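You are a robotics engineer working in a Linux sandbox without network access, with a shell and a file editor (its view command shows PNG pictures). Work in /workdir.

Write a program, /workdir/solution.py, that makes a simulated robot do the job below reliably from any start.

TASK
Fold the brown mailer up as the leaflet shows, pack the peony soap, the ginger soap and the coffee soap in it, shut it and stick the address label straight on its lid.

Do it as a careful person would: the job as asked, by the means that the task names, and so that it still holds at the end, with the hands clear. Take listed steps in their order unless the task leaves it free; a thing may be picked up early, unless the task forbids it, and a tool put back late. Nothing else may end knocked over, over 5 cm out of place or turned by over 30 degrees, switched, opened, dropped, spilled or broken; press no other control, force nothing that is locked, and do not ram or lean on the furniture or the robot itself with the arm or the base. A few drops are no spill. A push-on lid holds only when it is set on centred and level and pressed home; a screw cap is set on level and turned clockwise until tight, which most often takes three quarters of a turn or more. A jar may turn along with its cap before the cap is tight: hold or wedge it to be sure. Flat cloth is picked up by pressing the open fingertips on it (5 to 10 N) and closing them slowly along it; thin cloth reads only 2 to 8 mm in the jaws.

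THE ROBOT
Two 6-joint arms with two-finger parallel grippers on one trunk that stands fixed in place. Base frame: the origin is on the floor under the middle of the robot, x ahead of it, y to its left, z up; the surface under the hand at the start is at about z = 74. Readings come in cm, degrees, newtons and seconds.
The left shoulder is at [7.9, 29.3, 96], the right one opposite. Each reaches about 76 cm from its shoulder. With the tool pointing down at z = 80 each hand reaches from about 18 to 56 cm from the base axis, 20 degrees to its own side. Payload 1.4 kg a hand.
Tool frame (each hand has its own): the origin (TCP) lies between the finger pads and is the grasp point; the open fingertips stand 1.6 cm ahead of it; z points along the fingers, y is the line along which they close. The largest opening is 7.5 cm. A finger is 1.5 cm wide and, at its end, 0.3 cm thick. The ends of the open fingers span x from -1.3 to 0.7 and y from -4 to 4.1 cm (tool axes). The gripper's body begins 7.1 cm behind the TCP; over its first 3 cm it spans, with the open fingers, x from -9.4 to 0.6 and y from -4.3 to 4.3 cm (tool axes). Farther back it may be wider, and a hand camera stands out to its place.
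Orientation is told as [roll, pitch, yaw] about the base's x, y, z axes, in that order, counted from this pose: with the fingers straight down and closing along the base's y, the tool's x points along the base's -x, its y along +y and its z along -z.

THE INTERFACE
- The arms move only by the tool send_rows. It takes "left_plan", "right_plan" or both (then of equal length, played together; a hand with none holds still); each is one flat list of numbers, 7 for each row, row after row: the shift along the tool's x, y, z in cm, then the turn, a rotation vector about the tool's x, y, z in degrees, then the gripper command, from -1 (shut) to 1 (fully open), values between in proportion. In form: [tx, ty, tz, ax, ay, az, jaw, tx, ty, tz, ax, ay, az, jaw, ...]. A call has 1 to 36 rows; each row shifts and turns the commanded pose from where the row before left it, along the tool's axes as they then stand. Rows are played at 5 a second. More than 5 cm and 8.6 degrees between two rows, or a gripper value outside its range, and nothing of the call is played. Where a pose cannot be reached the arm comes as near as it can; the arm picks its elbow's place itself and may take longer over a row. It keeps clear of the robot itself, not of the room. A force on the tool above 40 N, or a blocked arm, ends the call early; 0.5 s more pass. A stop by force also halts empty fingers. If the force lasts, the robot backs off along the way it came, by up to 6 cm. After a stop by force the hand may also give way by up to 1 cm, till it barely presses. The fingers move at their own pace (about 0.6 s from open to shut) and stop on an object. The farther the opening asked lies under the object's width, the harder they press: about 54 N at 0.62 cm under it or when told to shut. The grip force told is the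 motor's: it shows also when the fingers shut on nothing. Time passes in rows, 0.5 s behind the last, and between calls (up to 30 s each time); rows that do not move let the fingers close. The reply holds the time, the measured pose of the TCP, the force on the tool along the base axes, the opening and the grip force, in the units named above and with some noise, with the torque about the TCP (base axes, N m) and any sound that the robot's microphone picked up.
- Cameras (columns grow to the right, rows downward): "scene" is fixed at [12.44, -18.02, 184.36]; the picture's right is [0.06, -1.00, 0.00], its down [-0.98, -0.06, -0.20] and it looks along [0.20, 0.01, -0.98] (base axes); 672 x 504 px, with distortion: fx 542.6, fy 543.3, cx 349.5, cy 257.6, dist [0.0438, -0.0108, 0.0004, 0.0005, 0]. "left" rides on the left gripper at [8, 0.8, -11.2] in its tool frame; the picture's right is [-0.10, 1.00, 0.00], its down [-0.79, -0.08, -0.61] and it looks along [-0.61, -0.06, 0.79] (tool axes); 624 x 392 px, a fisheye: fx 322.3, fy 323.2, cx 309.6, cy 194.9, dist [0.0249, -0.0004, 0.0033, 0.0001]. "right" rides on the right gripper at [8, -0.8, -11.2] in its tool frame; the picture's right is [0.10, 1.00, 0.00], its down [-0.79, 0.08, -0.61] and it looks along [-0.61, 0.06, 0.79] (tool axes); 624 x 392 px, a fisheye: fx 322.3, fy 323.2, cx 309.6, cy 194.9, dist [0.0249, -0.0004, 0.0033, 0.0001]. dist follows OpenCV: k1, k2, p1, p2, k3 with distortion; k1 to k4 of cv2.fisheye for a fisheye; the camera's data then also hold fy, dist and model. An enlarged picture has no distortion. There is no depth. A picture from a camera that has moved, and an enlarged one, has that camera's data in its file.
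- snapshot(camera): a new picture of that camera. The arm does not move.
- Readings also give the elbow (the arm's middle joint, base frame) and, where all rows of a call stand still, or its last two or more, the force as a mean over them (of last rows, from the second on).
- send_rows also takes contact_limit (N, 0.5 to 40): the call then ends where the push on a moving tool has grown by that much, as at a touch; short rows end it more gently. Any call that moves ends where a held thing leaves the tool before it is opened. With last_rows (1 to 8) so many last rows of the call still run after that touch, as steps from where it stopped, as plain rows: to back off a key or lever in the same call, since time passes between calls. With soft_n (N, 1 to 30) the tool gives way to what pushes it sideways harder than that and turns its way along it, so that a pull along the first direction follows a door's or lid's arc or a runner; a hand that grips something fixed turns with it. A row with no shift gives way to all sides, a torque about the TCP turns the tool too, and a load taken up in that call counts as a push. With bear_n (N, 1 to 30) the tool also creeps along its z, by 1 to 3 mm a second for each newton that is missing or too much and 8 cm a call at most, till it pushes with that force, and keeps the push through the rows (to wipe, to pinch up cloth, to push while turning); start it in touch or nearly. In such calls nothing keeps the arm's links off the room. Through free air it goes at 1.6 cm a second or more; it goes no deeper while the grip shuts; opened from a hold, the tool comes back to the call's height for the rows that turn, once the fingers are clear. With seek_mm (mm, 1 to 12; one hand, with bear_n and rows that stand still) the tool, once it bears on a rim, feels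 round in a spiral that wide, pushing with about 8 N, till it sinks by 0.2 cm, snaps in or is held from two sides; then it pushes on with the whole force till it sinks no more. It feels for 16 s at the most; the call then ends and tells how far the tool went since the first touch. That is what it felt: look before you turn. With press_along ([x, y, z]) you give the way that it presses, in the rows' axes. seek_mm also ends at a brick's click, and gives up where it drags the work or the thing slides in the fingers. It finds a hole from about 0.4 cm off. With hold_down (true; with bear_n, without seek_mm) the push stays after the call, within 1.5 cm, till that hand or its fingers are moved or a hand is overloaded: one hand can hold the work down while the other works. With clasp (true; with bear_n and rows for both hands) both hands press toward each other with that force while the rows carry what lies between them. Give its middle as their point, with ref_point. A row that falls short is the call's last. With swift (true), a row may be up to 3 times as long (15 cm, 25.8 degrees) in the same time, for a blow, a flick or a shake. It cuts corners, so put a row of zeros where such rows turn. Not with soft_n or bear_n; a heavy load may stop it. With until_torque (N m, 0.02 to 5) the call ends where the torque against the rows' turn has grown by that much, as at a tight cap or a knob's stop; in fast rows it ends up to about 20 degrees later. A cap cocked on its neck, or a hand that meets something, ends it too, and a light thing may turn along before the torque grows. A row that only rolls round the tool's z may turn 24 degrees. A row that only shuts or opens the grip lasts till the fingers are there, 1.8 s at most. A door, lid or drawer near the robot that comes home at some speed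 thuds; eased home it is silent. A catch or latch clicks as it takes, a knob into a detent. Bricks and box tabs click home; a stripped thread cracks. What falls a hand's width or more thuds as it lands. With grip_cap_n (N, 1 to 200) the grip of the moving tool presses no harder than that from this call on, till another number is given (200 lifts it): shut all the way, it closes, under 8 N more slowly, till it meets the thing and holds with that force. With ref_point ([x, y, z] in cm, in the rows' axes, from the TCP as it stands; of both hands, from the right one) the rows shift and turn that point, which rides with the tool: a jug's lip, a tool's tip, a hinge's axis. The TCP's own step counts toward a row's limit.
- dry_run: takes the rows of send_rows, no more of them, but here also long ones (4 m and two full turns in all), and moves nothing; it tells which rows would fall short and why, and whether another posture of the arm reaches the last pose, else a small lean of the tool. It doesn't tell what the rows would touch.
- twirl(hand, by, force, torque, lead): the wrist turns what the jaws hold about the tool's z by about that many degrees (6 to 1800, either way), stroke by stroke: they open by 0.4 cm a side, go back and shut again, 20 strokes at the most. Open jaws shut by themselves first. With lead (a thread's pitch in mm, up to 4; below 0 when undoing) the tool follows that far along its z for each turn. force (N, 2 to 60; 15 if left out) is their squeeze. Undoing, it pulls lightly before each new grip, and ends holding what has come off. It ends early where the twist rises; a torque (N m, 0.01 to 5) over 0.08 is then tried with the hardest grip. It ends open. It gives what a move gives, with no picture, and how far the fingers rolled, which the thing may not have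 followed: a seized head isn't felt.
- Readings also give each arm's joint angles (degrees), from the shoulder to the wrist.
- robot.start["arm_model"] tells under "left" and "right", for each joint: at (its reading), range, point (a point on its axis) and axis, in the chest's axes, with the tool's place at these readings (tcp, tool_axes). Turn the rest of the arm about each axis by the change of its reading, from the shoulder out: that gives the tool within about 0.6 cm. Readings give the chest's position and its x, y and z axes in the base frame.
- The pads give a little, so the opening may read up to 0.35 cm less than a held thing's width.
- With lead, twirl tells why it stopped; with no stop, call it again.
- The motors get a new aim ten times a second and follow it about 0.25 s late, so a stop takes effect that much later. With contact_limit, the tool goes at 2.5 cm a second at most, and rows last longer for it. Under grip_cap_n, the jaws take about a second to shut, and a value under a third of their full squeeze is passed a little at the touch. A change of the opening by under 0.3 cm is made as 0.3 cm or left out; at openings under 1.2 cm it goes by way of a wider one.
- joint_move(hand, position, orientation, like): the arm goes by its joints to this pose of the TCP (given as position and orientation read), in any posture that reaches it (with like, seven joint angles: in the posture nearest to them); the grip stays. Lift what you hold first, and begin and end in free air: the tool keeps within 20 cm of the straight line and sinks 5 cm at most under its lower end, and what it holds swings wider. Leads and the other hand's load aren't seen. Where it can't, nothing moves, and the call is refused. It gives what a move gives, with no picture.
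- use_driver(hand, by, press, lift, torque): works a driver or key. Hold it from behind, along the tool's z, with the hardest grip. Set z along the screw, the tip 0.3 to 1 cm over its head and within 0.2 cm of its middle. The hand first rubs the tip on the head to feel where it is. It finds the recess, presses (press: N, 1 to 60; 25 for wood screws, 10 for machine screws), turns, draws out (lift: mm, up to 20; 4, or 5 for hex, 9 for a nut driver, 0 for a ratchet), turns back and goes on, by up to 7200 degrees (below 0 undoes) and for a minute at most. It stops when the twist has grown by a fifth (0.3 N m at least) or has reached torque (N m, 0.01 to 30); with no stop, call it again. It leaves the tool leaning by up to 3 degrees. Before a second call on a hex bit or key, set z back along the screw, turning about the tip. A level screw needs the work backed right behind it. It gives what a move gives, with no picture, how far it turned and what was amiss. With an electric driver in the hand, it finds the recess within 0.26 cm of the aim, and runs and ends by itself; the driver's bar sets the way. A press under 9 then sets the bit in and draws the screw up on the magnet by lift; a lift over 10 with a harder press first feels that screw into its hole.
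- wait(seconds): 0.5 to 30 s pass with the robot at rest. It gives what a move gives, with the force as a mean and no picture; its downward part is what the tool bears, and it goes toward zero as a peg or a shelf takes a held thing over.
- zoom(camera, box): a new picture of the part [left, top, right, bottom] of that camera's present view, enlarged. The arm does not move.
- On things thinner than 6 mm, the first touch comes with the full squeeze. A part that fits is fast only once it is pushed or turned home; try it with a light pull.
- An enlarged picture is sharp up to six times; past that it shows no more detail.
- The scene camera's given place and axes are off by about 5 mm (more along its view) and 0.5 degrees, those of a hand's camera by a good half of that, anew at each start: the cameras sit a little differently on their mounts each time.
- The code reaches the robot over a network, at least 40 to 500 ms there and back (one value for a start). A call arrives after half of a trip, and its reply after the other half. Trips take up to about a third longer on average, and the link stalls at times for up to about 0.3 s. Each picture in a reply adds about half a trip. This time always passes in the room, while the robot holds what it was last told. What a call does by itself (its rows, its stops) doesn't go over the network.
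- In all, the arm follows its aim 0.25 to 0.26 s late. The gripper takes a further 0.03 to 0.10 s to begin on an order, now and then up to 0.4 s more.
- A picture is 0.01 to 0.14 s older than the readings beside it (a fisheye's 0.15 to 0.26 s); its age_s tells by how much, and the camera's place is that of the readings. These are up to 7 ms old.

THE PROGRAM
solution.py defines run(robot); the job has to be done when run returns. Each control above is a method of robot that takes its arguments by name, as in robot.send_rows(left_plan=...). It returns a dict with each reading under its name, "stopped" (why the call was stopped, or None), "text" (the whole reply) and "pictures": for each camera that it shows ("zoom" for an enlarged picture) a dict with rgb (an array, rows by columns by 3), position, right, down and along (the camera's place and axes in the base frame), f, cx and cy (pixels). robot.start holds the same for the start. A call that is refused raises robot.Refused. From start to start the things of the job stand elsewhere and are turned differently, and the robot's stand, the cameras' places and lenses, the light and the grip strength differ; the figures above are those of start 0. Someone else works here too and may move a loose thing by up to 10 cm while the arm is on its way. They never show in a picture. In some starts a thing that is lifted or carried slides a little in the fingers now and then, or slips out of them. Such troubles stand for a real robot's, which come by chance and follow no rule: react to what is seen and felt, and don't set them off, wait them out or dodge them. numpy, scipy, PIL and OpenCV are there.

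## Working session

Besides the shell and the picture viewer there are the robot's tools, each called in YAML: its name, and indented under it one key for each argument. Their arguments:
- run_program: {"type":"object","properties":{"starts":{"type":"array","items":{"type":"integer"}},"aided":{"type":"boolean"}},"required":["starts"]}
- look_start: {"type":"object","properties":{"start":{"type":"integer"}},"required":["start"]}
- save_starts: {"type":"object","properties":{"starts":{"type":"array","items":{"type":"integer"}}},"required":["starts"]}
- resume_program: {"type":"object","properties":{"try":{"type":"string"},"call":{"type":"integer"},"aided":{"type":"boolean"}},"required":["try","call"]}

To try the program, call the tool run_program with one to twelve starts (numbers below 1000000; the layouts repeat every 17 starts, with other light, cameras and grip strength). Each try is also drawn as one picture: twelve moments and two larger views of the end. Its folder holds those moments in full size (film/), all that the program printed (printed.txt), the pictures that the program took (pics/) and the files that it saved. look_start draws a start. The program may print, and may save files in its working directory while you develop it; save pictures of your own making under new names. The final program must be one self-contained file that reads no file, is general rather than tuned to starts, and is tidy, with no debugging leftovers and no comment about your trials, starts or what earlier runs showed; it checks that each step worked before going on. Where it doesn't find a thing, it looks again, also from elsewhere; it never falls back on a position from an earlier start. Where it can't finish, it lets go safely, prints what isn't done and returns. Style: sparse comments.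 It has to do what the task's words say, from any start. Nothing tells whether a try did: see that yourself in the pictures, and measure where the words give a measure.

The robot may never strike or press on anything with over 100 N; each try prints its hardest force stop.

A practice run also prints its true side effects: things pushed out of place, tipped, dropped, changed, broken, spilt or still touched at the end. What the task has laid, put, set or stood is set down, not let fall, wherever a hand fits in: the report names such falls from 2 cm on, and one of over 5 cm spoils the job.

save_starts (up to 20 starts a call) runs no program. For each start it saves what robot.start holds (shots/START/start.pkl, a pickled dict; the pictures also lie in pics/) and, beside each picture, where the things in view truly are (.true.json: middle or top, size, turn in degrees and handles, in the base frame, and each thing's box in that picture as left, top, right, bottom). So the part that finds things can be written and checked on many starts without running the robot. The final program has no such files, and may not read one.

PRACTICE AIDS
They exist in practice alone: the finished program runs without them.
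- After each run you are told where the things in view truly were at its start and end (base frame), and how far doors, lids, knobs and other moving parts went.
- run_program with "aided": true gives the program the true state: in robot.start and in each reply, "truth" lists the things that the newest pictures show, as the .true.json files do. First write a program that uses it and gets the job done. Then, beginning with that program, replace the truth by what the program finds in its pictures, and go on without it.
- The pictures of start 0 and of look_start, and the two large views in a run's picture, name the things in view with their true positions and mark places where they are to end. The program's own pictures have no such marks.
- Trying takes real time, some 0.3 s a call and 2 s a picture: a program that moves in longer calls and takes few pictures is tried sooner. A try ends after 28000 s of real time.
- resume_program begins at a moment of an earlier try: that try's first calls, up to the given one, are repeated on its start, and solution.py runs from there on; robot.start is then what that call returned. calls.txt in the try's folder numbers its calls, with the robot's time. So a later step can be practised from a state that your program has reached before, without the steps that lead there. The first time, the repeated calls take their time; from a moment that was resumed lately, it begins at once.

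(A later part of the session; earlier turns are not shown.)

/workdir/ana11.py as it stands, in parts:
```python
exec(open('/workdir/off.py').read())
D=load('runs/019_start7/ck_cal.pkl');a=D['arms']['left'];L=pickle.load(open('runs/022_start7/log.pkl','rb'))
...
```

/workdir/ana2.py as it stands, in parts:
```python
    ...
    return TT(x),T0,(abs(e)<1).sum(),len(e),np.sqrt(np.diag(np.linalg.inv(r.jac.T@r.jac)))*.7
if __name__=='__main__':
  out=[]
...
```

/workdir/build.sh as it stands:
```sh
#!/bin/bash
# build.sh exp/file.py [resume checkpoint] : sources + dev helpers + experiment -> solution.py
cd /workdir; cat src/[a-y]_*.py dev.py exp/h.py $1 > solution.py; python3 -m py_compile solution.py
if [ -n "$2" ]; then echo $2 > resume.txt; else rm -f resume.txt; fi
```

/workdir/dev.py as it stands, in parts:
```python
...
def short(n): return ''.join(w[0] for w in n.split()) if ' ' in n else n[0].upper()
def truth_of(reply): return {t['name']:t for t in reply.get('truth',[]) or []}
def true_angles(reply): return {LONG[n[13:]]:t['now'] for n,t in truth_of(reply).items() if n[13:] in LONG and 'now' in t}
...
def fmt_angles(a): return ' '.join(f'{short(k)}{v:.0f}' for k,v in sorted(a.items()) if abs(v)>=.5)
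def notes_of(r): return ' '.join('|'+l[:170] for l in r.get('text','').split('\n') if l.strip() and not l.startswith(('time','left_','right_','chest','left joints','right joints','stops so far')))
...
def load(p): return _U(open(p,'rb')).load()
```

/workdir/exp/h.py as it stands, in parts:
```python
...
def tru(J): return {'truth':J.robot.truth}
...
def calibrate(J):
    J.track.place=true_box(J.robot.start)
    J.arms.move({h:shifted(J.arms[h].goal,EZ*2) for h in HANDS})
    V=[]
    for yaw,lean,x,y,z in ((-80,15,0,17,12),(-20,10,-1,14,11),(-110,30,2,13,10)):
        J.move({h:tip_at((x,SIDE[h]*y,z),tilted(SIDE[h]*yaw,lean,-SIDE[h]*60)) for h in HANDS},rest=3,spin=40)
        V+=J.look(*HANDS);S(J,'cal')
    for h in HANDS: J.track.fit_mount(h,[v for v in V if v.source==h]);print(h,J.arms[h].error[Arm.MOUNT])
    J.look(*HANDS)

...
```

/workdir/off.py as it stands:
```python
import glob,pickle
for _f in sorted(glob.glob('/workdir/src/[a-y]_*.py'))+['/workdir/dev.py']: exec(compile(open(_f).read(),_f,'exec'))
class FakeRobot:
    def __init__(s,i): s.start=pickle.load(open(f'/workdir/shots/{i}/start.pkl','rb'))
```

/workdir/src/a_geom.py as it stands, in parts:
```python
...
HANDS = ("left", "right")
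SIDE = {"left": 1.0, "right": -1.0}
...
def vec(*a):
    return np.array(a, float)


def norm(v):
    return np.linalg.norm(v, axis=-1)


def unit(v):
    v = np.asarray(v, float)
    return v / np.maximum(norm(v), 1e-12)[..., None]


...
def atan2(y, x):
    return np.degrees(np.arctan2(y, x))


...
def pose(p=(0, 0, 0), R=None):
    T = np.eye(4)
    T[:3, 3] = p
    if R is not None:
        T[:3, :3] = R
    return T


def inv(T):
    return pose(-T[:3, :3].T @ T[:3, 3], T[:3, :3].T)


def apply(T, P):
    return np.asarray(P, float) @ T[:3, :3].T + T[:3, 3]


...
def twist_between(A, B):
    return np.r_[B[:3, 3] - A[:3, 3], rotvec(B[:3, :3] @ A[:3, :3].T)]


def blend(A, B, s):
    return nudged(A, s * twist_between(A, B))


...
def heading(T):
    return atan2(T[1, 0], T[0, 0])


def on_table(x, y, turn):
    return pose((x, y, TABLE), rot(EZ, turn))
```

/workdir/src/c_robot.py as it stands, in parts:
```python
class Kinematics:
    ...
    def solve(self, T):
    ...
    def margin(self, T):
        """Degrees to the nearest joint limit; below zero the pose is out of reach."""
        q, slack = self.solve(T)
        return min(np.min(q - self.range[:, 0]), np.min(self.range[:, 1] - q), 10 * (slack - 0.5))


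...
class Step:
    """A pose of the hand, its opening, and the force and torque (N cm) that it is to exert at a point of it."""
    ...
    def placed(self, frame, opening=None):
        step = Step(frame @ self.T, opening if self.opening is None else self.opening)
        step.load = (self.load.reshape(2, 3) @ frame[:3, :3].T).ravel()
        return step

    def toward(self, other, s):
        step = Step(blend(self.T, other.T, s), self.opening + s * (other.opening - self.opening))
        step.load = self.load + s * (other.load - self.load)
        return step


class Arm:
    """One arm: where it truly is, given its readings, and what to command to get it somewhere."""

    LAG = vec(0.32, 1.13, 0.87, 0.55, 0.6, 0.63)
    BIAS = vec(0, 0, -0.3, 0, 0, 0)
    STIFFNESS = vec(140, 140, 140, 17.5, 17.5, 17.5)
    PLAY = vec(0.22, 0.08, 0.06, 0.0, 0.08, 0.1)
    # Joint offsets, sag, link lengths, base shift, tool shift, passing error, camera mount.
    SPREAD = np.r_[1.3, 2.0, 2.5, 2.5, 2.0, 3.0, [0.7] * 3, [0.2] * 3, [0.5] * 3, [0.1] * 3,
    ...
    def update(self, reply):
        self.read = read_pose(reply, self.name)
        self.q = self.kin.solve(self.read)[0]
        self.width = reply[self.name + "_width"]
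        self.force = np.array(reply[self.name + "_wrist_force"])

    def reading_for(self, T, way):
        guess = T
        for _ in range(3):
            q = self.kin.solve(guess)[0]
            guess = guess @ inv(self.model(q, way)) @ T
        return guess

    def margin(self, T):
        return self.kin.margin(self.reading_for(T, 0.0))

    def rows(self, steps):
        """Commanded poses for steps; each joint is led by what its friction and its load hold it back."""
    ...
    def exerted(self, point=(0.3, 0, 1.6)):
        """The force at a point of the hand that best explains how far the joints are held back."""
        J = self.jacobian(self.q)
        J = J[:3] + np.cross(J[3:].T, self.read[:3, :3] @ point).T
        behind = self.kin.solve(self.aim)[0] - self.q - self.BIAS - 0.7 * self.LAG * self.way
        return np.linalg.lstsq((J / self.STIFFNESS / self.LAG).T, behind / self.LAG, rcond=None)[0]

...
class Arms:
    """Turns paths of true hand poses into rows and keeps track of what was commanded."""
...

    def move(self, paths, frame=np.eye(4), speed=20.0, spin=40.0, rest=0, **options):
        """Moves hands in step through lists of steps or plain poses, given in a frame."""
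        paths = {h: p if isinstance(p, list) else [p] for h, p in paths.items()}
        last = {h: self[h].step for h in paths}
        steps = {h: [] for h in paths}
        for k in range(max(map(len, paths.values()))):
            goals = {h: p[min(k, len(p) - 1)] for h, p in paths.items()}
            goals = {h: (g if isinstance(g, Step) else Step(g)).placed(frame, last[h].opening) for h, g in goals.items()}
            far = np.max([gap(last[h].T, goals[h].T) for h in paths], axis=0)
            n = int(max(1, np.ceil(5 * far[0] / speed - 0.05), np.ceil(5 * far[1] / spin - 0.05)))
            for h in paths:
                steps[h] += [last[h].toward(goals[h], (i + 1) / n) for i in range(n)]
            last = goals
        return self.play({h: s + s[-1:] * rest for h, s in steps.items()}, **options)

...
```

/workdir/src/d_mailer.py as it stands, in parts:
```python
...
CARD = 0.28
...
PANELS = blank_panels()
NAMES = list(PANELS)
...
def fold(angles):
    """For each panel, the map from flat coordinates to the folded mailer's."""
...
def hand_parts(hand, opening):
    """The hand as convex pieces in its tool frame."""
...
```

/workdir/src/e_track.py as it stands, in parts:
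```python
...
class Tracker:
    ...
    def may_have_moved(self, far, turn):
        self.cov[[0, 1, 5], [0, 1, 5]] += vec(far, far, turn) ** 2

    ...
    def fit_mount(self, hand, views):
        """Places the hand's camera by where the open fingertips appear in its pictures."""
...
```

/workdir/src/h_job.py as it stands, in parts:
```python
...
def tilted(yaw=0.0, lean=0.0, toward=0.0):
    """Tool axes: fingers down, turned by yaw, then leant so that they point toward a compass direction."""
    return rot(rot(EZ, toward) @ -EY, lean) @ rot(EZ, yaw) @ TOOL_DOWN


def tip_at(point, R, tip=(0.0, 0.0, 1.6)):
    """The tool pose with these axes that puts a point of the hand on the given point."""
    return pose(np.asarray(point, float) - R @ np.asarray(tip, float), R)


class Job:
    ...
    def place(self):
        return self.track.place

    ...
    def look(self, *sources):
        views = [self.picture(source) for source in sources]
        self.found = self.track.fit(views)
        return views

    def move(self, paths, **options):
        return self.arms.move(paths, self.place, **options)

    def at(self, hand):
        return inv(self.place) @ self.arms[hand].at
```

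```bash
cd /workdir
ls shots/0 shots/0/pics 2>/dev/null | head -20; python3 - <<'EOF'
import json,glob
f=sorted(glob.glob('/workdir/shots/7/**/*.true.json',recursive=True));print(f)
d=json.load(open(f[-1]));print(type(d));
for t in (d if isinstance(d,list) else d.get('things',d))[:60]:
    if not t['name'].startswith('brown mailer '): print({k:v for k,v in t.items()})
EOF
```

```text
shots/0:
pics
start.pkl

shots/0/pics:
000_left.json
000_left.png
000_left.true.json
000_right.json
000_right.png
000_right.true.json
000_scene.json
000_scene.png
000_scene.true.json
['/workdir/shots/7/pics/000_left.true.json', '/workdir/shots/7/pics/000_right.true.json', '/workdir/shots/7/pics/000_scene.true.json']
<class 'dict'>
{'name': 'brown mailer', 'centre': [41.6, 1.4, 74.1], 'size': [21.6, 11.8, 0.3], 'yaw': -86.0, 'tilt': 0, 'foot_top_z': [74.0, 74.3], 'box': [325, 272, 393, 316]}
{'name': 'peony soap', 'centre': [32.1, 31.6, 75.0], 'size': [7.6, 4.6, 2.0], 'yaw': -152.0, 'tilt': 0, 'foot_top_z': [74.0, 76.0], 'box': [302, 341, 330, 360]}
{'name': 'ginger soap', 'centre': [64.1, 34.7, 75.0], 'size': [7.6, 4.6, 2.0], 'yaw': 90.0, 'tilt': 0, 'foot_top_z': [74.0, 76.0], 'box': [225, 297, 253, 319]}
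{'name': 'coffee soap', 'centre': [45.1, 31.7, 75.0], 'size': [7.6, 4.6, 2.0], 'yaw': -13.0, 'tilt': 0, 'foot_top_z': [74.0, 76.0], 'box': [273, 319, 298, 342]}
{'name': 'address label', 'centre': [32.9, -31.5, 81.6], 'size': [9.0, 6.0, 0.0], 'yaw': -106.0, 'tilt': 0, 'foot_top_z': [81.5, 81.6], 'box': [426, 234, 457, 251]}
{'name': 'foot bung', 'centre': [34.0, -45.5, 75.7], 'size': [5.6, 5.6, 3.4], 'yaw': -90.0, 'tilt': 0, 'foot_top_z': [74.0, 77.4], 'box': [454, 231, 469, 244]}
{'name': 'label feeder', 'centre': [38.0, -32.9, 77.7], 'size': [12.0, 11.8, 7.5], 'yaw': -106.0, 'tilt': 0, 'foot_top_z': [74.0, 81.5], 'box': [408, 223, 454, 264]}
{'name': 'mould pipe', 'centre': [34.0, -55.0, 79.5], 'size': [5.0, 4.9, 11.0], 'yaw': 0.0, 'tilt': 0, 'foot_top_z': [74.0, 85.0], 'box': [469, 203, 486, 235]}
{'name': 'foot bung', 'centre': [43.5, -45.5, 75.7], 'size': [5.6, 5.6, 3.4], 'yaw': -90.0, 'tilt': 0, 'foot_top_z': [74.0, 77.4], 'box': [436, 221, 448, 231]}
{'name': 'mould pipe', 'centre': [43.5, -55.0, 79.5], 'size': [5.0, 4.9, 11.0], 'yaw': 0.0, 'tilt': 0, 'foot_top_z': [74.0, 85.0], 'box': [449, 196, 463, 225]}
```

```bash
cd /workdir && cat > maps.py <<'EOF'
exec(open('/workdir/off.py').read())
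import json
EDGE={0:19.6,1:25.8,2:24.5,3:29.5,4:30,5:22.5,6:29,7:25.3,8:30.5,9:20,10:25.5,11:24.5,12:20,13:31,14:34,15:24.5,16:20.7}
def things(i):
    out={}
    for f in sorted(glob.glob(f'/workdir/shots/{i}/pics/*.true.json')):
        d=json.load(open(f))
        for t in d['things']: out[t['name']+('' if 'soap' in t['name'] or 'label' in t['name'] or 'mailer' in t['name'] else str(t['centre']))]=t
    return out
if __name__=='__main__':
  ims=[];k=3
  for i in range(17):
    im=np.full((80*k,130*k,3),255,np.uint8);px=lambda P:np.int32(np.c_[(60-P[:,1])*k,(90-P[:,0])*k])
    for x in range(10,90,10): cv2.polylines(im,[px(np.array([[x,60],[x,-70]]))],0,(225,225,225))
    for y in range(-70,60,10): cv2.polylines(im,[px(np.array([[10,y],[90,y]]))],0,(225,225,225) if y else (170,170,170))
    cv2.polylines(im,[px(np.array([[EDGE[i],60],[EDGE[i],-70]]))],0,(255,0,0),2)
    T=things(i)
    for n,t in T.items():
        if n=='brown mailer':
            B=on_table(*t['centre'][:2],t['yaw']+90)
            for p in PANELS.values(): cv2.polylines(im,[px(apply(B,[(x,y,0) for x,y in p[3]]))],1,(30,90,160))
        elif 'mailer' not in n:
            B=on_table(*t['centre'][:2],t['yaw']);a,b=t['size'][0]/2,t['size'][1]/2
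            cv2.polylines(im,[px(apply(B,[(a,b,0),(-a,b,0),(-a,-b,0),(a,-b,0)]))],1,(200,0,200) if 'soap' in n else (0,150,0) if 'label' in n else (0,0,0))
    cv2.putText(im,str(i),(4,18),0,.6,(0,0,0),2);cv2.rectangle(im,(0,0),(130*k-1,80*k-1),0);ims.append(im)
  ims+=[ims[0]*0]*3
  cv2.imwrite('pics/maps.png',np.vstack([np.hstack(ims[r*4:r*4+4]) for r in range(5)]))
EOF
python3 maps.py
```

```text
(no output)
```

View /workdir/pics/maps.png

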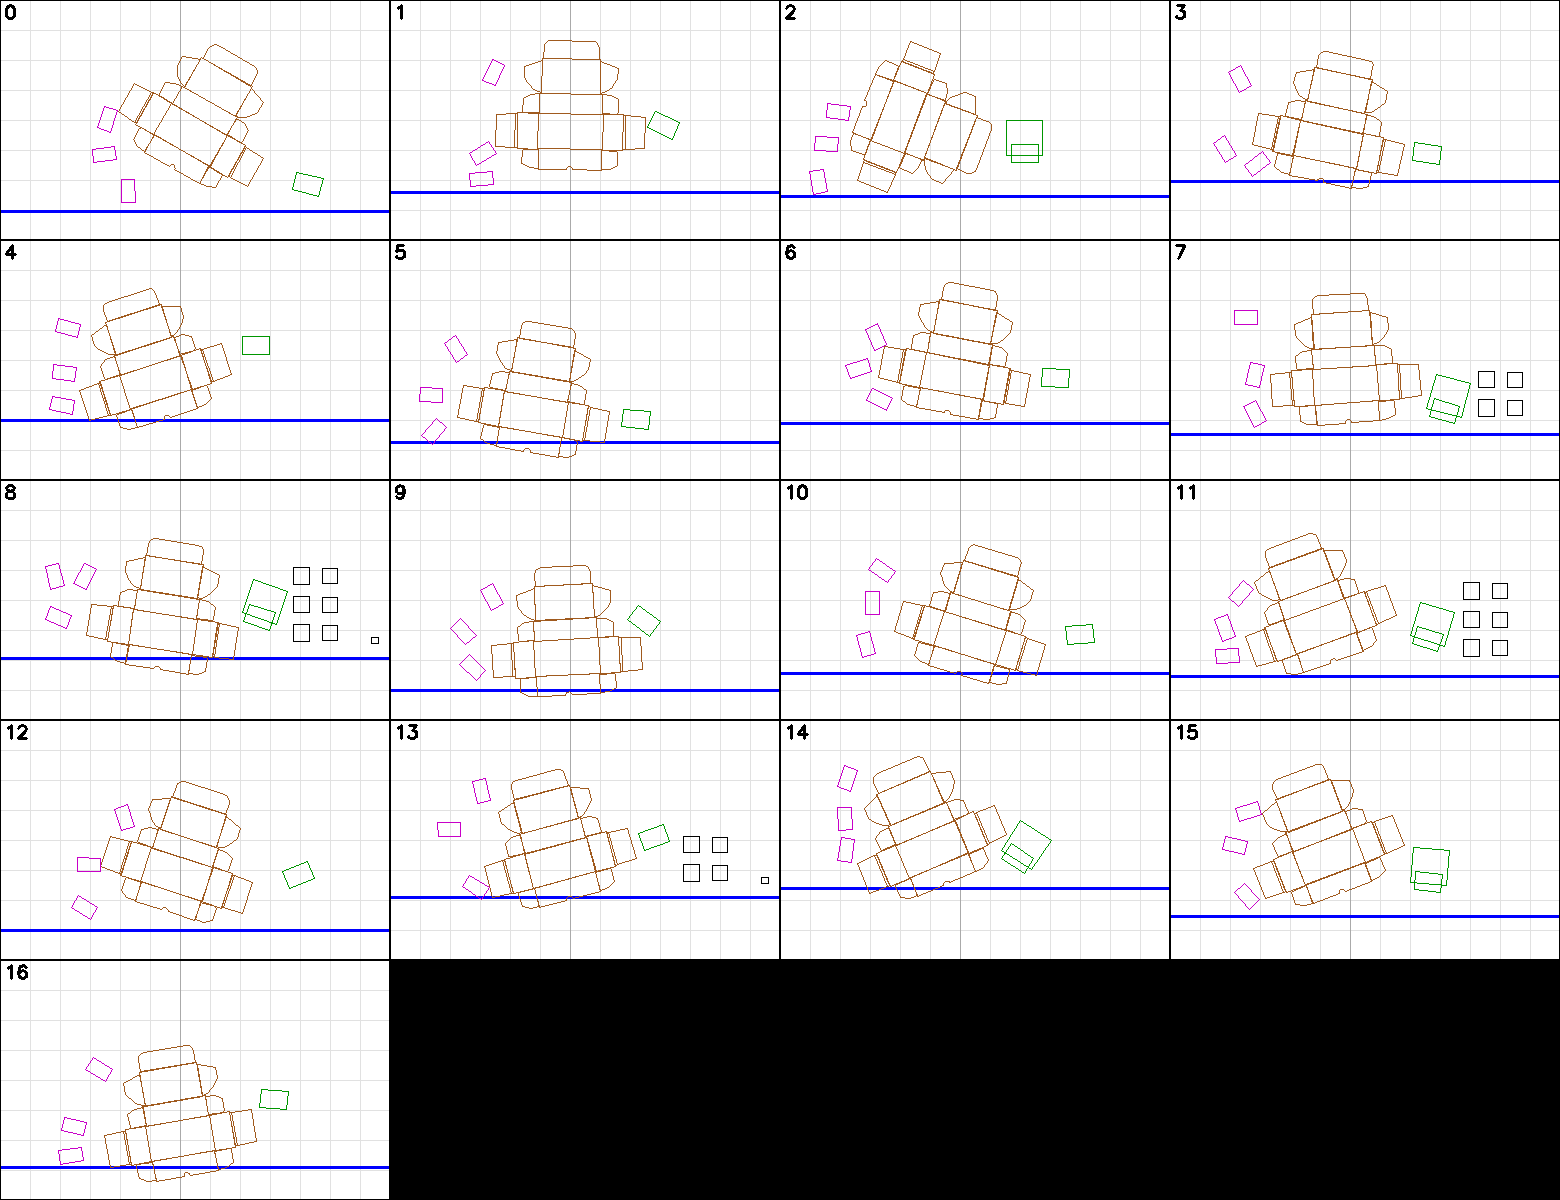

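```bash
cd /workdir && python3 - <<'EOF'
s=open('src/c_robot.py').read()
s=s.replace('''    def toward(self, other, s):''','''    def mirrored(self, side):
        M = np.diag([1.0, side, 1.0, 1.0])
        step = Step(M @ self.T @ M, self.opening)
        step.load = self.load * (1, side, 1, side, 1, side)
        return step

    def toward(self, other, s):''')
s=s.replace('''class Arm:''','''def as_steps(path):
    return [g if isinstance(g, Step) else Step(g) for g in (path if isinstance(path, list) else [path])]


class Arm:''',1)
s=s.replace("        paths = {h: p if isinstance(p, list) else [p] for h, p in paths.items()}\n","        paths = {h: as_steps(p) for h, p in paths.items()}\n")
s=s.replace('''            goals = {h: p[min(k, len(p) - 1)] for h, p in paths.items()}
            goals = {h: (g if isinstance(g, Step) else Step(g)).placed(frame, last[h].opening) for h, g in goals.items()}
''','''            goals = {h: p[min(k, len(p) - 1)].placed(frame, last[h].opening) for h, p in paths.items()}
''')
open('src/c_robot.py','w').write(s)
s=open('src/h_job.py').read()
a=s.index('    def move(self')
s=s[:a]+'''    def move(self, paths, **options):
        """Moves hands by steps in the mailer's frame. They are written for the left hand and mirrored for the right."""
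        paths = {h: [step.mirrored(SIDE[h]) for step in as_steps(p)] for h, p in paths.items()}
        return self.arms.move(paths, self.place, **options)

    def at(self, hand):
        return Step(inv(self.place) @ self.arms[hand].at).mirrored(SIDE[hand]).T
'''
s=s.replace('''def tip_at(point, R, tip=(0.0, 0.0, 1.6)):
    """The tool pose with these axes that puts a point of the hand on the given point."""
    return pose(np.asarray(point, float) - R @ np.asarray(tip, float), R)
''','''def touch(place, R, opening=None, finger=0, force=(0, 0, 0), torque=(0, 0, 0)):
    """The step that puts a fingertip (1 or -1 along the tool's y, 0 for the middle) at a place."""
    tip = vec(0.3, finger * (opening / 2 + 0.12) if finger else 0, 1.6)
    return Step(pose(np.asarray(place, float) - R @ tip, R), opening, force, tip, torque)
''')
open('src/h_job.py','w').write(s)
h=open('exp/h.py').read()
a=h.index('def S(J');b=h.index('_look=')
h=h[:a]+'''def S(J,tag,hands=HANDS,finger=0):
    out=[tag]
    for h in hands:
        A=J.arms[h];s=SIDE[h];T=J.at(h);G=Step(inv(J.place)@A.goal).mirrored(s).T
        tip=vec(.3,finger*(A.width/2+.12),1.6);tg=vec(.3,finger*(A.step.opening/2+.12),1.6)
        out.append(f"{h[0]}{apply(T,tip).round(1)} e{(apply(T,tg)-apply(G,tg)).round(1)}{twist_between(G,T)[3:].round()} x{(J.place[:3,:3].T@A.exerted(tip*(1,s,1))*(1,s,1)).round()} w{A.width:.1f}")
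    t=truth_of(tru(J)).get('brown mailer')
    if t:
        D=inv(J.place)@on_table(*t['centre'][:2],t['yaw']+90)
        out.append(f"M{D[:2,3].round(1)} {heading(D):.0f}"+(f" tilt{t['tilt']} z{t['centre'][2]}" if t['tilt'] or t['centre'][2]>74.25 else ''))
    print(re.sub(r'\\s+',' ',' '.join(out)),fmt_angles({k:v for k,v in true_angles(tru(J)).items() if abs(v-SHOWN.get(k,0))>1.5}),notes_of(J.arms.reply),flush=True)
    SHOWN.update({k:v for k,v in true_angles(tru(J)).items() if abs(v-SHOWN.get(k,0))>1.5})
SHOWN={}
'''+h[b:]
h=h.replace("J.move({h:tip_at((x,SIDE[h]*y,z),tilted(SIDE[h]*yaw,lean,-SIDE[h]*60)) for h in HANDS},rest=3,spin=40)","J.move({h:touch((x,y,z),tilted(yaw,lean,-60)) for h in HANDS},rest=3,spin=40)")
h=h.replace("V+=J.look(*HANDS);S(J,'cal')","V+=J.look(*HANDS)")
h=h.replace("for h in HANDS: J.track.fit_mount(h,[v for v in V if v.source==h]);print(h,J.arms[h].error[Arm.MOUNT])","for h in HANDS: J.track.fit_mount(h,[v for v in V if v.source==h])")
open('exp/h.py','w').write(h)
EOF
cat > dry.py <<'EOF'
# offline dry run: python3 dry.py exp/x.py checkpoint ; checks reach and clearance of every move
import sys
exec(open('/workdir/off.py').read());exec(open('/workdir/exp/h.py').read())
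from scipy.spatial import ConvexHull
PTS={}
for n,p in PANELS.items():
    o=np.array(p[3]);g=np.mgrid[o[:,0].min():o[:,0].max()+.01:.5,o[:,1].min():o[:,1].max()+.01:.5].reshape(2,-1).T
    g=g[[cv2.pointPolygonTest(np.float32(o),tuple(x),False)>=0 for x in g]]
    e=np.vstack([np.linspace(a,b,int(norm(b-a)/.25)+2) for a,b in zip(o,np.roll(o,-1,0))])
    g=np.vstack([g,e]);PTS[n]=np.c_[g,np.full(len(g),CARD/2)]
PN=['tipA','rootA','tipB','rootB','body','wrist','stick','cam']
def clearance(T,w,hand,angles,skip=()):
    F=fold(angles);out={}
    for pn,part in zip(PN,hand_parts(hand,max(w,0))):
        eq=ConvexHull(part).equations
        out['table',pn]=apply(T,part)[:,2].min()
        for n in NAMES:
            if n in skip: continue
            P=apply(inv(T)@F[n],PTS[n]);out[n,pn]=(P@eq[:,:3].T+eq[:,3]).max(1).min()-CARD/2
    return out
def draw(items,angles,path,k=9):
    ims=[];F=fold(angles)
    for V in (np.array([[0,-1,0],[-1,0,0]]),np.array([[0,-1,0],[0,0,-1]]),np.array([[1,0,0],[0,0,-1]])):
        im=np.full((46*k,56*k,3),255,np.uint8);c=vec(28,26 if V[1,0] else 40);px=lambda P:np.int32((P@V.T+c)*k)
        for n in NAMES: cv2.polylines(im,[px(apply(F[n],[(x,y,CARD/2) for x,y in PANELS[n][3]]))],1,(30,90,160))
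        for (T,w,h),col in zip(items,[(200,0,0),(0,140,0),(0,0,200),(0,0,0)]*3):
            for p in hand_parts(h,w): cv2.polylines(im,[cv2.convexHull(px(apply(T,p)))],1,col)
        ims.append(im)
    cv2.imwrite(path,np.hstack(ims))
def dry_play(s,steps,**o):
    J=JOB[0];line=[]
    for h,st in steps.items():
        a=s[h];rows=a.rows(st);m=min(a.margin(x.T) for x in st);worst={}
        for x in st[::max(1,len(st)//8)]+st[-1:]:
            for k,v in clearance(inv(J.place)@x.T,x.opening,h,J.angles).items():
                if v<(1.0 if not k[1].startswith('tip') else -.1) and not (k[0]=='table' and v>.3): worst[k]=min(v,worst.get(k,9))
        a.aim,a.step,a.want,a.way=rows[-1];a.read=a.reading_for(a.step.T,0.);a.q=a.kin.solve(a.read)[0];a.width=max(a.step.opening,0)
        line.append(f"{h[0]} n{len(st)} m{m:.0f}"+('!!' if m<3 else '')+' '+' '.join(f'{short(k[0])}/{k[1]}:{v:.1f}' for k,v in sorted(worst.items(),key=lambda kv:kv[1])[:5]))
    P=[np.vstack([apply(s[h].goal,p) for p in hand_parts(h,s[h].width)]) for h in HANDS]
    d=norm(P[0][:,None]-P[1]).min()
    print('   ',' | '.join(line),f'hands {d:.0f}' if d<8 else '');return True
JOB=[None];DRY=True
if __name__=='__main__':
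    Arms.play=dry_play;Arms.settle=lambda *a,**k:None;Arms.wait=lambda *a:None;Job.look=lambda *a,**k:[]
    def begin(r):
        J=Job.__new__(Job);J.__dict__.update(load('/workdir/runs/'+sys.argv[2]));JOB[0]=J
        for a in J.arms.arm.values():
            if a.trim.ndim==1: a.trim=np.zeros((2,6));a.step=Step(a.__dict__.pop('goal'),a.jaw)
        class R: truth=[];n=0
        J.robot=R();return J,True
    def ckpt(*a): pass
    def S(J,tag,*a,**k): print(tag)
    exec(open(sys.argv[1]).read());run(None)
EOF
cat > exp/e12.py <<'EOF'
def drag(J,target):
    R=tilted(0,25,-70)
    for _ in range(3):
        D=inv(J.place)@target
        if norm(D[:2,3])<.7 and abs(heading(D))<1.5: break
        J.move({h:[touch((0,9,4),R,0),touch((0,9,.3),R,0,force=(0,0,-6))] for h in HANDS},speed=15,rest=1)
        n=int(max(norm(D[:2,3])/2,abs(heading(D))/8))+2;paths={}
        for h in HANDS:
            paths[h]=[]
            for s in np.arange(1,n+1)/n:
                B=blend(J.place,target,s);p=vec(0,9*SIDE[h],0)
                v=unit(apply(B,p)-apply(blend(J.place,target,s-.01),p))@B[:3,:3]*(1,SIDE[h],1)
                paths[h].append(touch((0,9,.3),R,0,force=2*v+(0,0,-6)).mirrored(SIDE[h]).placed(B))
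        J.arms.move(paths,speed=6,spin=20,rest=1);J.track.place=target.copy();S(J,'dragged')
        J.move({h:[touch((0,9,.3),R,0),touch((0,12,10),R,7.5)] for h in HANDS},rest=2)
        J.track.may_have_moved(1,4);J.look(*HANDS)
def run(robot):
    J,resumed=begin(robot)
    if not resumed: calibrate(J);ckpt(J,'cal')
    drag(J,on_table(39,-1.5,0));J.look(*HANDS);S(J,'end');ckpt(J,'placed')
EOF
./build.sh exp/e12.py
```

```text
(no output)
```

run_program:
  starts: [10]
  aided: true

```text
start 10: the program ran to its end; ended at 36 s after 29 calls; force stops 1, the hardest at 40 N; side effects: none; picture: runs/025_start10/film.png
truly, at the start (base frame, cm): brown mailer middle [37.3, -3.3, 74.1], turned -107.0 degrees; peony soap middle [35.1, 31.4, 75.0], turned -165.0 degrees; brown mailer inside top [37.7, -3.4, 74.3], turned -107.0 degrees; ginger soap middle [59.8, 26.1, 75.0], turned -124.0 degrees; coffee soap middle [49.0, 29.2, 75.0], turned -1.0 degrees; address label middle [38.6, -40.0, 81.6], turned -86.0 degrees; brown mailer right outer wall middle [33.2, -16.9, 74.1], turned to -0.0 degrees (shut 90.0, open 0.0); brown mailer front wall middle [28.4, -0.6, 74.1], turned to 0.0 degrees (shut 90.0, open 0.0); brown mailer right front ear middle [24.7, -13.2, 74.1], turned to -0.0 degrees (shut 90.0, open 0.0); brown mailer right wall top middle [32.1, -20.5, 74.1], turned to 0.0 degrees (shut 90.0, open 0.0); brown mailer back wall middle [46.2, -6.0, 74.1], turned to -0.0 degrees (shut 90.0, open 0.0); brown mailer right back ear middle [42.3, -18.5, 74.1], turned to 0.0 degrees (shut 90.0, open 0.0); brown mailer right inner wall middle [31.0, -24.0, 74.1], turned to 0.0 degrees (shut 90.0, open 0.0); brown mailer left front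 ear middle [32.3, 11.9, 74.1], turned to -0.0 degrees (shut 90.0, open 0.0); brown mailer left outer wall middle [41.4, 10.3, 74.1], turned to -0.0 degrees (shut 90.0, open 0.0); brown mailer right lid wing middle [51.4, -20.3, 74.1], turned to 0.0 degrees (shut 90.0, open 0.0)
truly, at the end (base frame, cm): brown mailer middle [39.0, -1.5, 74.2], turned -97.0 degrees; peony soap middle [35.1, 31.4, 75.0], turned -165.0 degrees; brown mailer inside top [39.4, -1.5, 74.3], turned -97.0 degrees; ginger soap middle [59.8, 26.1, 75.0], turned -124.0 degrees; coffee soap middle [49.0, 29.2, 75.0], turned -1.0 degrees; address label middle [38.6, -40.0, 81.6], turned -86.0 degrees; brown mailer left outer wall middle [40.8, 12.6, 74.2], turned to 0.0 degrees (shut 90.0, open 0.0); brown mailer right outer wall middle [37.1, -15.6, 74.2], turned to -0.0 degrees (shut 90.0, open 0.0); brown mailer right wall top middle [36.6, -19.3, 74.2], turned to 0.0 degrees (shut 90.0, open 0.0); brown mailer left wall top middle [41.3, 16.3, 74.2], turned to -0.0 degrees (shut 90.0, open 0.0); brown mailer left front ear middle [31.6, 12.7, 74.2], turned to 0.1 degrees (shut 90.0, open 0.0); brown mailer right back ear middle [46.3, -15.7, 74.2], turned to 0.1 degrees (shut 90.0, open 0.0); brown mailer right inner wall middle [36.2, -23.0, 74.2], turned to 0.0 degrees (shut 90.0, open 0.0); brown mailer left inner wall middle [41.8, 20.0, 74.2], turned to -0.0 degrees (shut 90.0, open 0.0); brown mailer right front ear middle [28.2, -13.3, 74.2], turned to 0.1 degrees (shut 90.0, open 0.0); brown mailer left back ear middle [49.8, 10.3, 74.2], turned to 0.0 degrees (shut 90.0, open 0.0)
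truly, parts that move: brown mailer right outer wall turns from 90 (shut) to 0 (open) degrees: -0 at the start, -0 to -0 on the way, -0 at the end; brown mailer front wall turns from 90 (shut) to 0 (open) degrees: 0 at the start, 0 to 0 on the way, 0 at the end; brown mailer right front ear turns from 90 (shut) to 0 (open) degrees: -0 at the start, -0 to 0.1 on the way, 0.1 at the end; brown mailer right wall top turns from 90 (shut) to 0 (open) degrees: 0 at the start, 0 to 0 on the way, 0 at the end; brown mailer back wall turns from 90 (shut) to 0 (open) degrees: -0 at the start, -0 to -0 on the way, -0 at the end; brown mailer right back ear turns from 90 (shut) to 0 (open) degrees: 0 at the start, 0 to 0.1 on the way, 0.1 at the end; brown mailer right inner wall turns from 90 (shut) to 0 (open) degrees: 0 at the start, 0 to 0 on the way, 0 at the end; brown mailer left front ear turns from 90 (shut) to 0 (open) degrees: -0 at the start, -0 to 0.1 on the way, 0.1 at the end
  look4  [434 445] [37.32 -3.  ] -17.4 
  look7  [417 431] [37.37 -3.1 ] -17.8 
  look10  [385 409] [37.31 -3.12] -17.1 
  look12  [387 413] [37.25 -3.06] -17.0 
== cal call 12
dragged l[0.2 9.8 0.4] e[0.2 0.8 0.1][ 2. -0. 0.] x[-1. -0. -7.] w0.0 r[-2.7 10.2 -0. ] e[-2.7 1.2 -0.3][2. 6. 0.] x[ 4. -3. -9.] w0.0 M[-0.5 -0.3] -9  
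  look17  [363 384] [38.63 -1.74] -8.4 
dragged l[0.2 9.5 0.4] e[0.2 0.5 0.1][ 1. -1. 0.] x[-2. -1. -7.] w0.0 r[-2.3 10.1 0.1] e[-2.3 1.1 -0.2][ 2. 5. -0.] x[ 4. -3. -7.] w0.0 M[-0.3 -0.4] -8  
  look22  [381 399] [38.68 -1.62] -8.4 
dragged l[ 0.1 10. 0.4] e[0.1 1. 0.1][ 2. -0. 0.] x[-2. -3. -8.] w0.0 r[-2.8 9.9 0.1] e[-2.8 0.9 -0.2][ 2. 6. -0.] x[ 5. -1. -6.] w0.0 M[-0.1 -0.2] -7  
  look27  [384 400] [38.86 -1.37] -7.6 
  look29  [382 405] [38.9  -1.37] -7.6 
end l[-1.5 11.6 10.4] e[-0. -0.1 0.4][ 0. -1. -0.] x[-0. 1. 3.] w7.5 r[ 1.7 11.8 10.5] e[-0. -0.2 0.5][-0. -1. -0.] x[-0. 1. 3.] w7.5 M[ 0.1 -0.1] 1  
== placed call 29
```

```bash
cd /workdir && cat runs/025_start10/calls.txt | tr '\n' ';' | cut -c1-900; python3 - <<'EOF'
exec(open('/workdir/off.py').read())
L=pickle.load(open('runs/025_start10/log.pkl','rb'))
for i,r in enumerate(L): print(i,*[f"{h[0]} {r[h]['read'][:3,3]} {r[h]['f']}" for h in HANDS])
EOF
```

```text
1 0.8 s send_rows;2 4.9 s send_rows;3 4.9 s snapshot;4 5.0 s snapshot;5 8.6 s send_rows;6 8.6 s snapshot;7 8.8 s snapshot;8 13.1 s send_rows;9 13.1 s snapshot;10 13.2 s snapshot;11 13.7 s snapshot;12 13.8 s snapshot;13 18.9 s send_rows;14 21.4 s send_rows;15 23.4 s send_rows;16 23.4 s snapshot;17 23.5 s snapshot;18 26.0 s send_rows;19 27.6 s send_rows;20 29.6 s send_rows;21 29.6 s snapshot;22 29.8 s snapshot;23 32.0 s send_rows;24 33.4 s send_rows;25 35.4 s send_rows;26 35.4 s snapshot;27 35.5 s snapshot;28 36.0 s snapshot;29 36.1 s snapshot;
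0 l [24.7  49.09 99.63] [-2.3, -1.9, -2.7] r [32.73 -7.78 97.42] [-4.2, -3.2, -3.2]
1 l [42.18 13.   87.83] [-6.7, 4.2, -0.9] r [ 32.01 -19.61  87.67] [5.9, 4.4, 0.4]
2 l [40.54 11.32 86.55] [-8.5, 3.3, -1.2] r [ 32.71 -16.66  86.86] [-6.8, -1.0, -1.9]
3 l [42.81  9.59 85.11] [6.1, -3.1, -1.1] r [ 35.16 -16.26  86.2 ] [4.6, 3.8, 0.2]
4 l [39.53  7.26 75.7 ] [-0.4, 1.9, 12.3] r [ 32.77 -13.53  75.63] [-2.1, -2.4, 17.7]
5 l [39.23  9.28 75.54] [6.2, -2.3, 4.0] r [ 36.49 -12.5   75.57] [-10.7, -4.1, 10.8]
6 l [39.58 11.49 85.68] [-0.9, -1.0, -4.0] r [ 39.29 -14.08  86.1 ] [-1.1, 1.5, -4.5]
7 l [39.1   8.64 75.88] [1.0, -1.1, 0.4] r [ 35.79 -12.41  75.8 ] [1.4, 0.0, 0.5]
8 l [38.92  8.9  75.58] [6.6, 0.3, 5.3] r [ 36.94 -12.41  75.59] [-10.2, -4.0, 10.5]
9 l [39.17 11.43 85.78] [-2.2, -0.4, -3.6] r [ 39.35 -13.98  86.27] [-1.6, 1.5, -3.7]
10 l [39.06  9.22 75.65] [0.7, 2.4, 13.4] r [ 35.57 -12.03  75.67] [1.2, -2.1, 12.2]
11 l [38.78  9.32 75.61] [6.8, 0.9, 5.5] r [ 36.47 -12.22  75.57] [-12.0, -3.0, 10.6]
12 l [38.99 11.36 85.88] [-1.4, -0.1, -2.3] r [ 39.17 -14.14  86.14] [-2.5, 1.1, -4.6]
```

```bash
cd /workdir && cat > exp/e12.py <<'EOF'
def drag(J,target):
    R=tilted(0,10,-70);Y=14
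    for _ in range(3):
        D=inv(J.place)@target
        if norm(D[:2,3])<.7 and abs(heading(D))<1.5: break
        J.move({h:touch((0,Y,1.5),R,0) for h in HANDS},rest=1)
        J.move({h:[touch((0,Y,.3),R,0),touch((0,Y,.3),R,0,force=(0,0,-5))] for h in HANDS},speed=4,rest=1);S(J,'down')
        n=int(max(norm(D[:2,3])/3,abs(heading(D))/8))+2;start=J.place
        for s in [*np.arange(1,n+1)/n,1]:
            B=blend(start,target,s);paths={}
            for h in HANDS:
                step=touch((0,Y,.3),R,0).mirrored(SIDE[h]).placed(B)
                v=(apply(step.T,(.3,0,1.6))-apply(J.arms[h].at,(.3,0,1.6)))*(1,1,0)
                f=max(2,J.arms[h].exerted()@unit(v))*v/max(norm(v),.4)
                paths[h]=Step(step.T,0,f+(0,0,-5))
            J.arms.move(paths,speed=6,spin=20,rest=1);J.track.place=B;S(J,'drag')
        tips=[apply(J.arms[h].at,(.3,0,1.6)) for h in HANDS]
        J.track.place=on_table(*np.mean(tips,0)[:2],atan2(*(tips[0]-tips[1])[1::-1])-90)
        J.move({h:[touch((0,Y,.3),R,0),touch((0,12,10),R,7.5)] for h in HANDS},rest=2)
        J.track.may_have_moved(1,4);J.look(*HANDS)
def run(robot):
    J,resumed=begin(robot)
    if not resumed: calibrate(J);ckpt(J,'cal')
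    drag(J,on_table(39,-1.5,0));J.look(*HANDS);S(J,'end');ckpt(J,'placed')
EOF
./build.sh exp/e12.py 025_start10/ck_cal.pkl
```

```text
(no output)
```

resume_program:
  try: "025_start10"
  call: 12
  aided: true

```text
start 10: the program ran to its end; ended at 46 s after 28 calls; force stops 0; side effects: none; picture: runs/026_start10/film.png
truly, at the start (base frame, cm): brown mailer middle [37.3, -3.3, 74.1], turned -107.0 degrees; peony soap middle [35.1, 31.4, 75.0], turned -165.0 degrees; brown mailer inside top [37.7, -3.4, 74.3], turned -107.0 degrees; ginger soap middle [59.8, 26.1, 75.0], turned -124.0 degrees; coffee soap middle [49.0, 29.2, 75.0], turned -1.0 degrees; address label middle [38.6, -40.0, 81.6], turned -86.0 degrees; brown mailer right outer wall middle [33.2, -16.9, 74.1], turned to -0.0 degrees (shut 90.0, open 0.0); brown mailer front wall middle [28.4, -0.6, 74.1], turned to 0.0 degrees (shut 90.0, open 0.0); brown mailer right front ear middle [24.7, -13.2, 74.1], turned to -0.0 degrees (shut 90.0, open 0.0); brown mailer right wall top middle [32.1, -20.5, 74.1], turned to 0.0 degrees (shut 90.0, open 0.0); brown mailer back wall middle [46.2, -6.0, 74.1], turned to -0.0 degrees (shut 90.0, open 0.0); brown mailer right back ear middle [42.3, -18.5, 74.1], turned to 0.0 degrees (shut 90.0, open 0.0); brown mailer right inner wall middle [31.0, -24.0, 74.1], turned to 0.0 degrees (shut 90.0, open 0.0); brown mailer left front ear middle [32.3, 11.9, 74.1], turned to -0.0 degrees (shut 90.0, open 0.0); brown mailer left outer wall middle [41.4, 10.3, 74.1], turned to -0.0 degrees (shut 90.0, open 0.0); brown mailer right lid wing middle [51.4, -20.3, 74.1], turned to 0.0 degrees (shut 90.0, open 0.0)
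truly, at the end (base frame, cm): brown mailer middle [39.2, -1.8, 74.2], turned -91.0 degrees; peony soap middle [35.1, 31.4, 75.0], turned -165.0 degrees; brown mailer inside top [39.6, -1.8, 74.3], turned -91.0 degrees; ginger soap middle [59.8, 26.1, 75.0], turned -124.0 degrees; coffee soap middle [49.0, 29.2, 75.0], turned -1.0 degrees; address label middle [38.6, -40.0, 81.6], turned -86.0 degrees; brown mailer left outer wall middle [39.4, 12.5, 74.2], turned to 0.0 degrees (shut 90.0, open 0.0); brown mailer right outer wall middle [39.0, -16.0, 74.2], turned to -0.0 degrees (shut 90.0, open 0.0); brown mailer left wall top middle [39.5, 16.2, 74.2], turned to 0.2 degrees (shut 90.0, open 0.0); brown mailer right wall top middle [38.9, -19.8, 74.2], turned to 0.2 degrees (shut 90.0, open 0.0); brown mailer right back ear middle [48.1, -15.1, 74.2], turned to 0.0 degrees (shut 90.0, open 0.0); brown mailer left inner wall middle [39.5, 19.9, 74.2], turned to -0.0 degrees (shut 90.0, open 0.0); brown mailer left back ear middle [48.6, 11.2, 74.2], turned to 0.0 degrees (shut 90.0, open 0.0); brown mailer left front ear middle [30.2, 11.5, 74.2], turned to 0.1 degrees (shut 90.0, open 0.0); brown mailer right front ear middle [29.8, -14.8, 74.2], turned to 0.0 degrees (shut 90.0, open 0.0); brown mailer right inner wall middle [38.8, -23.4, 74.2], turned to 0.0 degrees (shut 90.0, open 0.0)
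truly, parts that move: brown mailer right outer wall turns from 90 (shut) to 0 (open) degrees: -0 at the start, -0 to -0 on the way, -0 at the end; brown mailer front wall turns from 90 (shut) to 0 (open) degrees: 0 at the start, 0 to 0 on the way, 0 at the end; brown mailer right front ear turns from 90 (shut) to 0 (open) degrees: -0 at the start, -0 to -0 on the way, 0 at the end; brown mailer right wall top turns from 90 (shut) to 0 (open) degrees: 0 at the start, 0 to 0.2 on the way, 0.2 at the end; brown mailer back wall turns from 90 (shut) to 0 (open) degrees: -0 at the start, -0 to -0 on the way, -0 at the end; brown mailer right back ear turns from 90 (shut) to 0 (open) degrees: 0 at the start, 0 to 0 on the way, 0 at the end; brown mailer right inner wall turns from 90 (shut) to 0 (open) degrees: 0 at the start, 0 to 0 on the way, 0 at the end; brown mailer left front ear turns from 90 (shut) to 0 (open) degrees: -0 at the start, -0 to 0.1 on the way, 0.1 at the end
down l[-0.1 14.3 0.3] e[-0.1 0.3 0. ][0. 0. 0.] x[ 0. -0. -6.] w0.0 r[-0.5 14.3 -0. ] e[-0.5 0.3 -0.3][1. 1. 0.] x[ 1. 0. -3.] w0.0 M[ 0.1 -0.2] -0  
drag l[-0.1 14.2 0.3] e[-0.1 0.2 0. ][ 1. 0. -0.] x[-2. 1. -4.] w0.0 r[ 1.3 13.4 0.2] e[ 1.3 -0.6 -0.1][-1. -3. 0.] x[ 1. 0. -1.] w0.0 M[-0.2 -0.4] -2  
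drag l[ 0.4 13.9 0.4] e[ 0.4 -0.1 0.1][ 0. -1. -0.] x[-2. 1. -3.] w0.0 r[ 0. 14. -0.] e[ 0. -0. -0.3][ 0. -0. 0.] x[ 0. 1. -1.] w0.0 M[-0.7 -0.7] -6  
drag l[ 0.3 14. 0.3] e[ 0.3 -0. 0. ][-0. -1. -0.] x[-2. 1. -5.] w0.0 r[ 0.1 13.9 0. ] e[ 0.1 -0.1 -0.3][0. 0. 0.] x[ 2. -0. -3.] w0.0 M[-1. -0.8] -7  
drag l[ 0.1 14.2 0.3] e[0.1 0.2 0. ][ 0. -0. 0.] x[-2. 1. -5.] w0.0 r[ 0.3 14. 0. ] e[ 0.3 0. -0.3][-0. -0. 0.] x[ 2. -0. -5.] w0.0 M[-1.3 -0.8] -8  
drag l[ 0.2 14.1 0.3] e[0.2 0.1 0. ][ 0. -0. 0.] x[-0. -1. -4.] w0.0 r[ 0.1 13.9 -0. ] e[ 0.1 -0.1 -0.3][-0. 0. -0.] x[-2. -0. -6.] w0.0 M[-1.3 -0.8] -8  
  look22  [389 402] [37.64 -2.05] -7.8 
down l[-0.1 14.1 0.3] e[-0.1 0.1 -0. ][0. 0. 0.] x[ 0. -0. -6.] w0.0 r[-0.4 14.2 -0. ] e[-0.4 0.2 -0.3][1. 1. 0.] x[ 0. 0. -3.] w0.0 M[ 0.1 -0.2] -0  
drag l[-0.1 14.4 0.3] e[-0.1 0.4 -0. ][0. 0. 0.] x[-1. 1. -5.] w0.0 r[-0.2 14. 0. ] e[-0.2 0. -0.3][1. 1. 0.] x[ 2. -0. -2.] w0.0 M[-0. -0.1] -1  
drag l[ 0.1 14.3 0.2] e[ 0.1 0.3 -0.1][0. 0. 0.] x[-1. -1. -5.] w0.0 r[ 0. 14. 0.1] e[ 0. 0. -0.2][ 0. -0. 0.] x[ 2. -0. -2.] w0.0 M[-0.2 -0.2] -2  
drag l[ 0. 14.2 0.2] e[ 0. 0.2 -0.1][-0. 0. 0.] x[-0. -1. -4.] w0.0 r[-0. 13.9 0. ] e[-0. -0.1 -0.3][ 0. -0. -0.] x[-1. 0. -4.] w0.0 M[-0.2 -0.2] -2  
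  look30  [399 420] [38.63 -1.67] -2.0 
down l[-0.2 14.2 0.3] e[-0.2 0.2 -0. ][ 0. 0. -0.] x[ 0. -0. -6.] w0.0 r[-0.3 14.2 -0. ] e[-0.3 0.2 -0.3][ 1. 0. -0.] x[ 0. 0. -4.] w0.0 M[ 0.2 -0.2] -0  
drag l[-0.1 14.1 0.2] e[-0.1 0.1 -0.1][ 0. 1. -0.] x[ 1. -1. -5.] w0.0 r[-0.2 14.2 0. ] e[-0.2 0.2 -0.3][ 1. 1. -0.] x[ 3. -1. -4.] w0.0 M[ 0.2 -0.2] -1  
drag l[-0. 14.1 0.2] e[-0. 0.1 -0.1][0. 0. 0.] x[ 0. 0. -4.] w0.0 r[ 0.5 14. 0.1] e[ 0.5 -0. -0.2][ 0. -1. 0.] x[ 2. -1. -3.] w0.0 M[ 0.2 -0.3] -1  
drag l[-0. 14. 0.2] e[-0. 0. -0.1][0. 0. 0.] x[ 0. -1. -4.] w0.0 r[ 0.2 13.9 0.1] e[ 0.2 -0.1 -0.2][ 0. -0. -0.] x[-2. 0. -4.] w0.0 M[ 0.2 -0.3] -1  
  look38  [401 423] [39.13 -1.54] -0.8 
  look40  [402 423] [39.13 -1.55] -0.9 
end l[ 0. 12.4 10.5] e[0.3 0.2 0.5][-0. -1. 0.] x[-0. -1. -2.] w7.5 r[ 0.3 11.4 10.4] e[ 0.1 -0.5 0.4][ 0. -1. 0.] x[0. 0. 1.] w7.5 M[ 0.1 -0.2] -0  
== placed call 40
```

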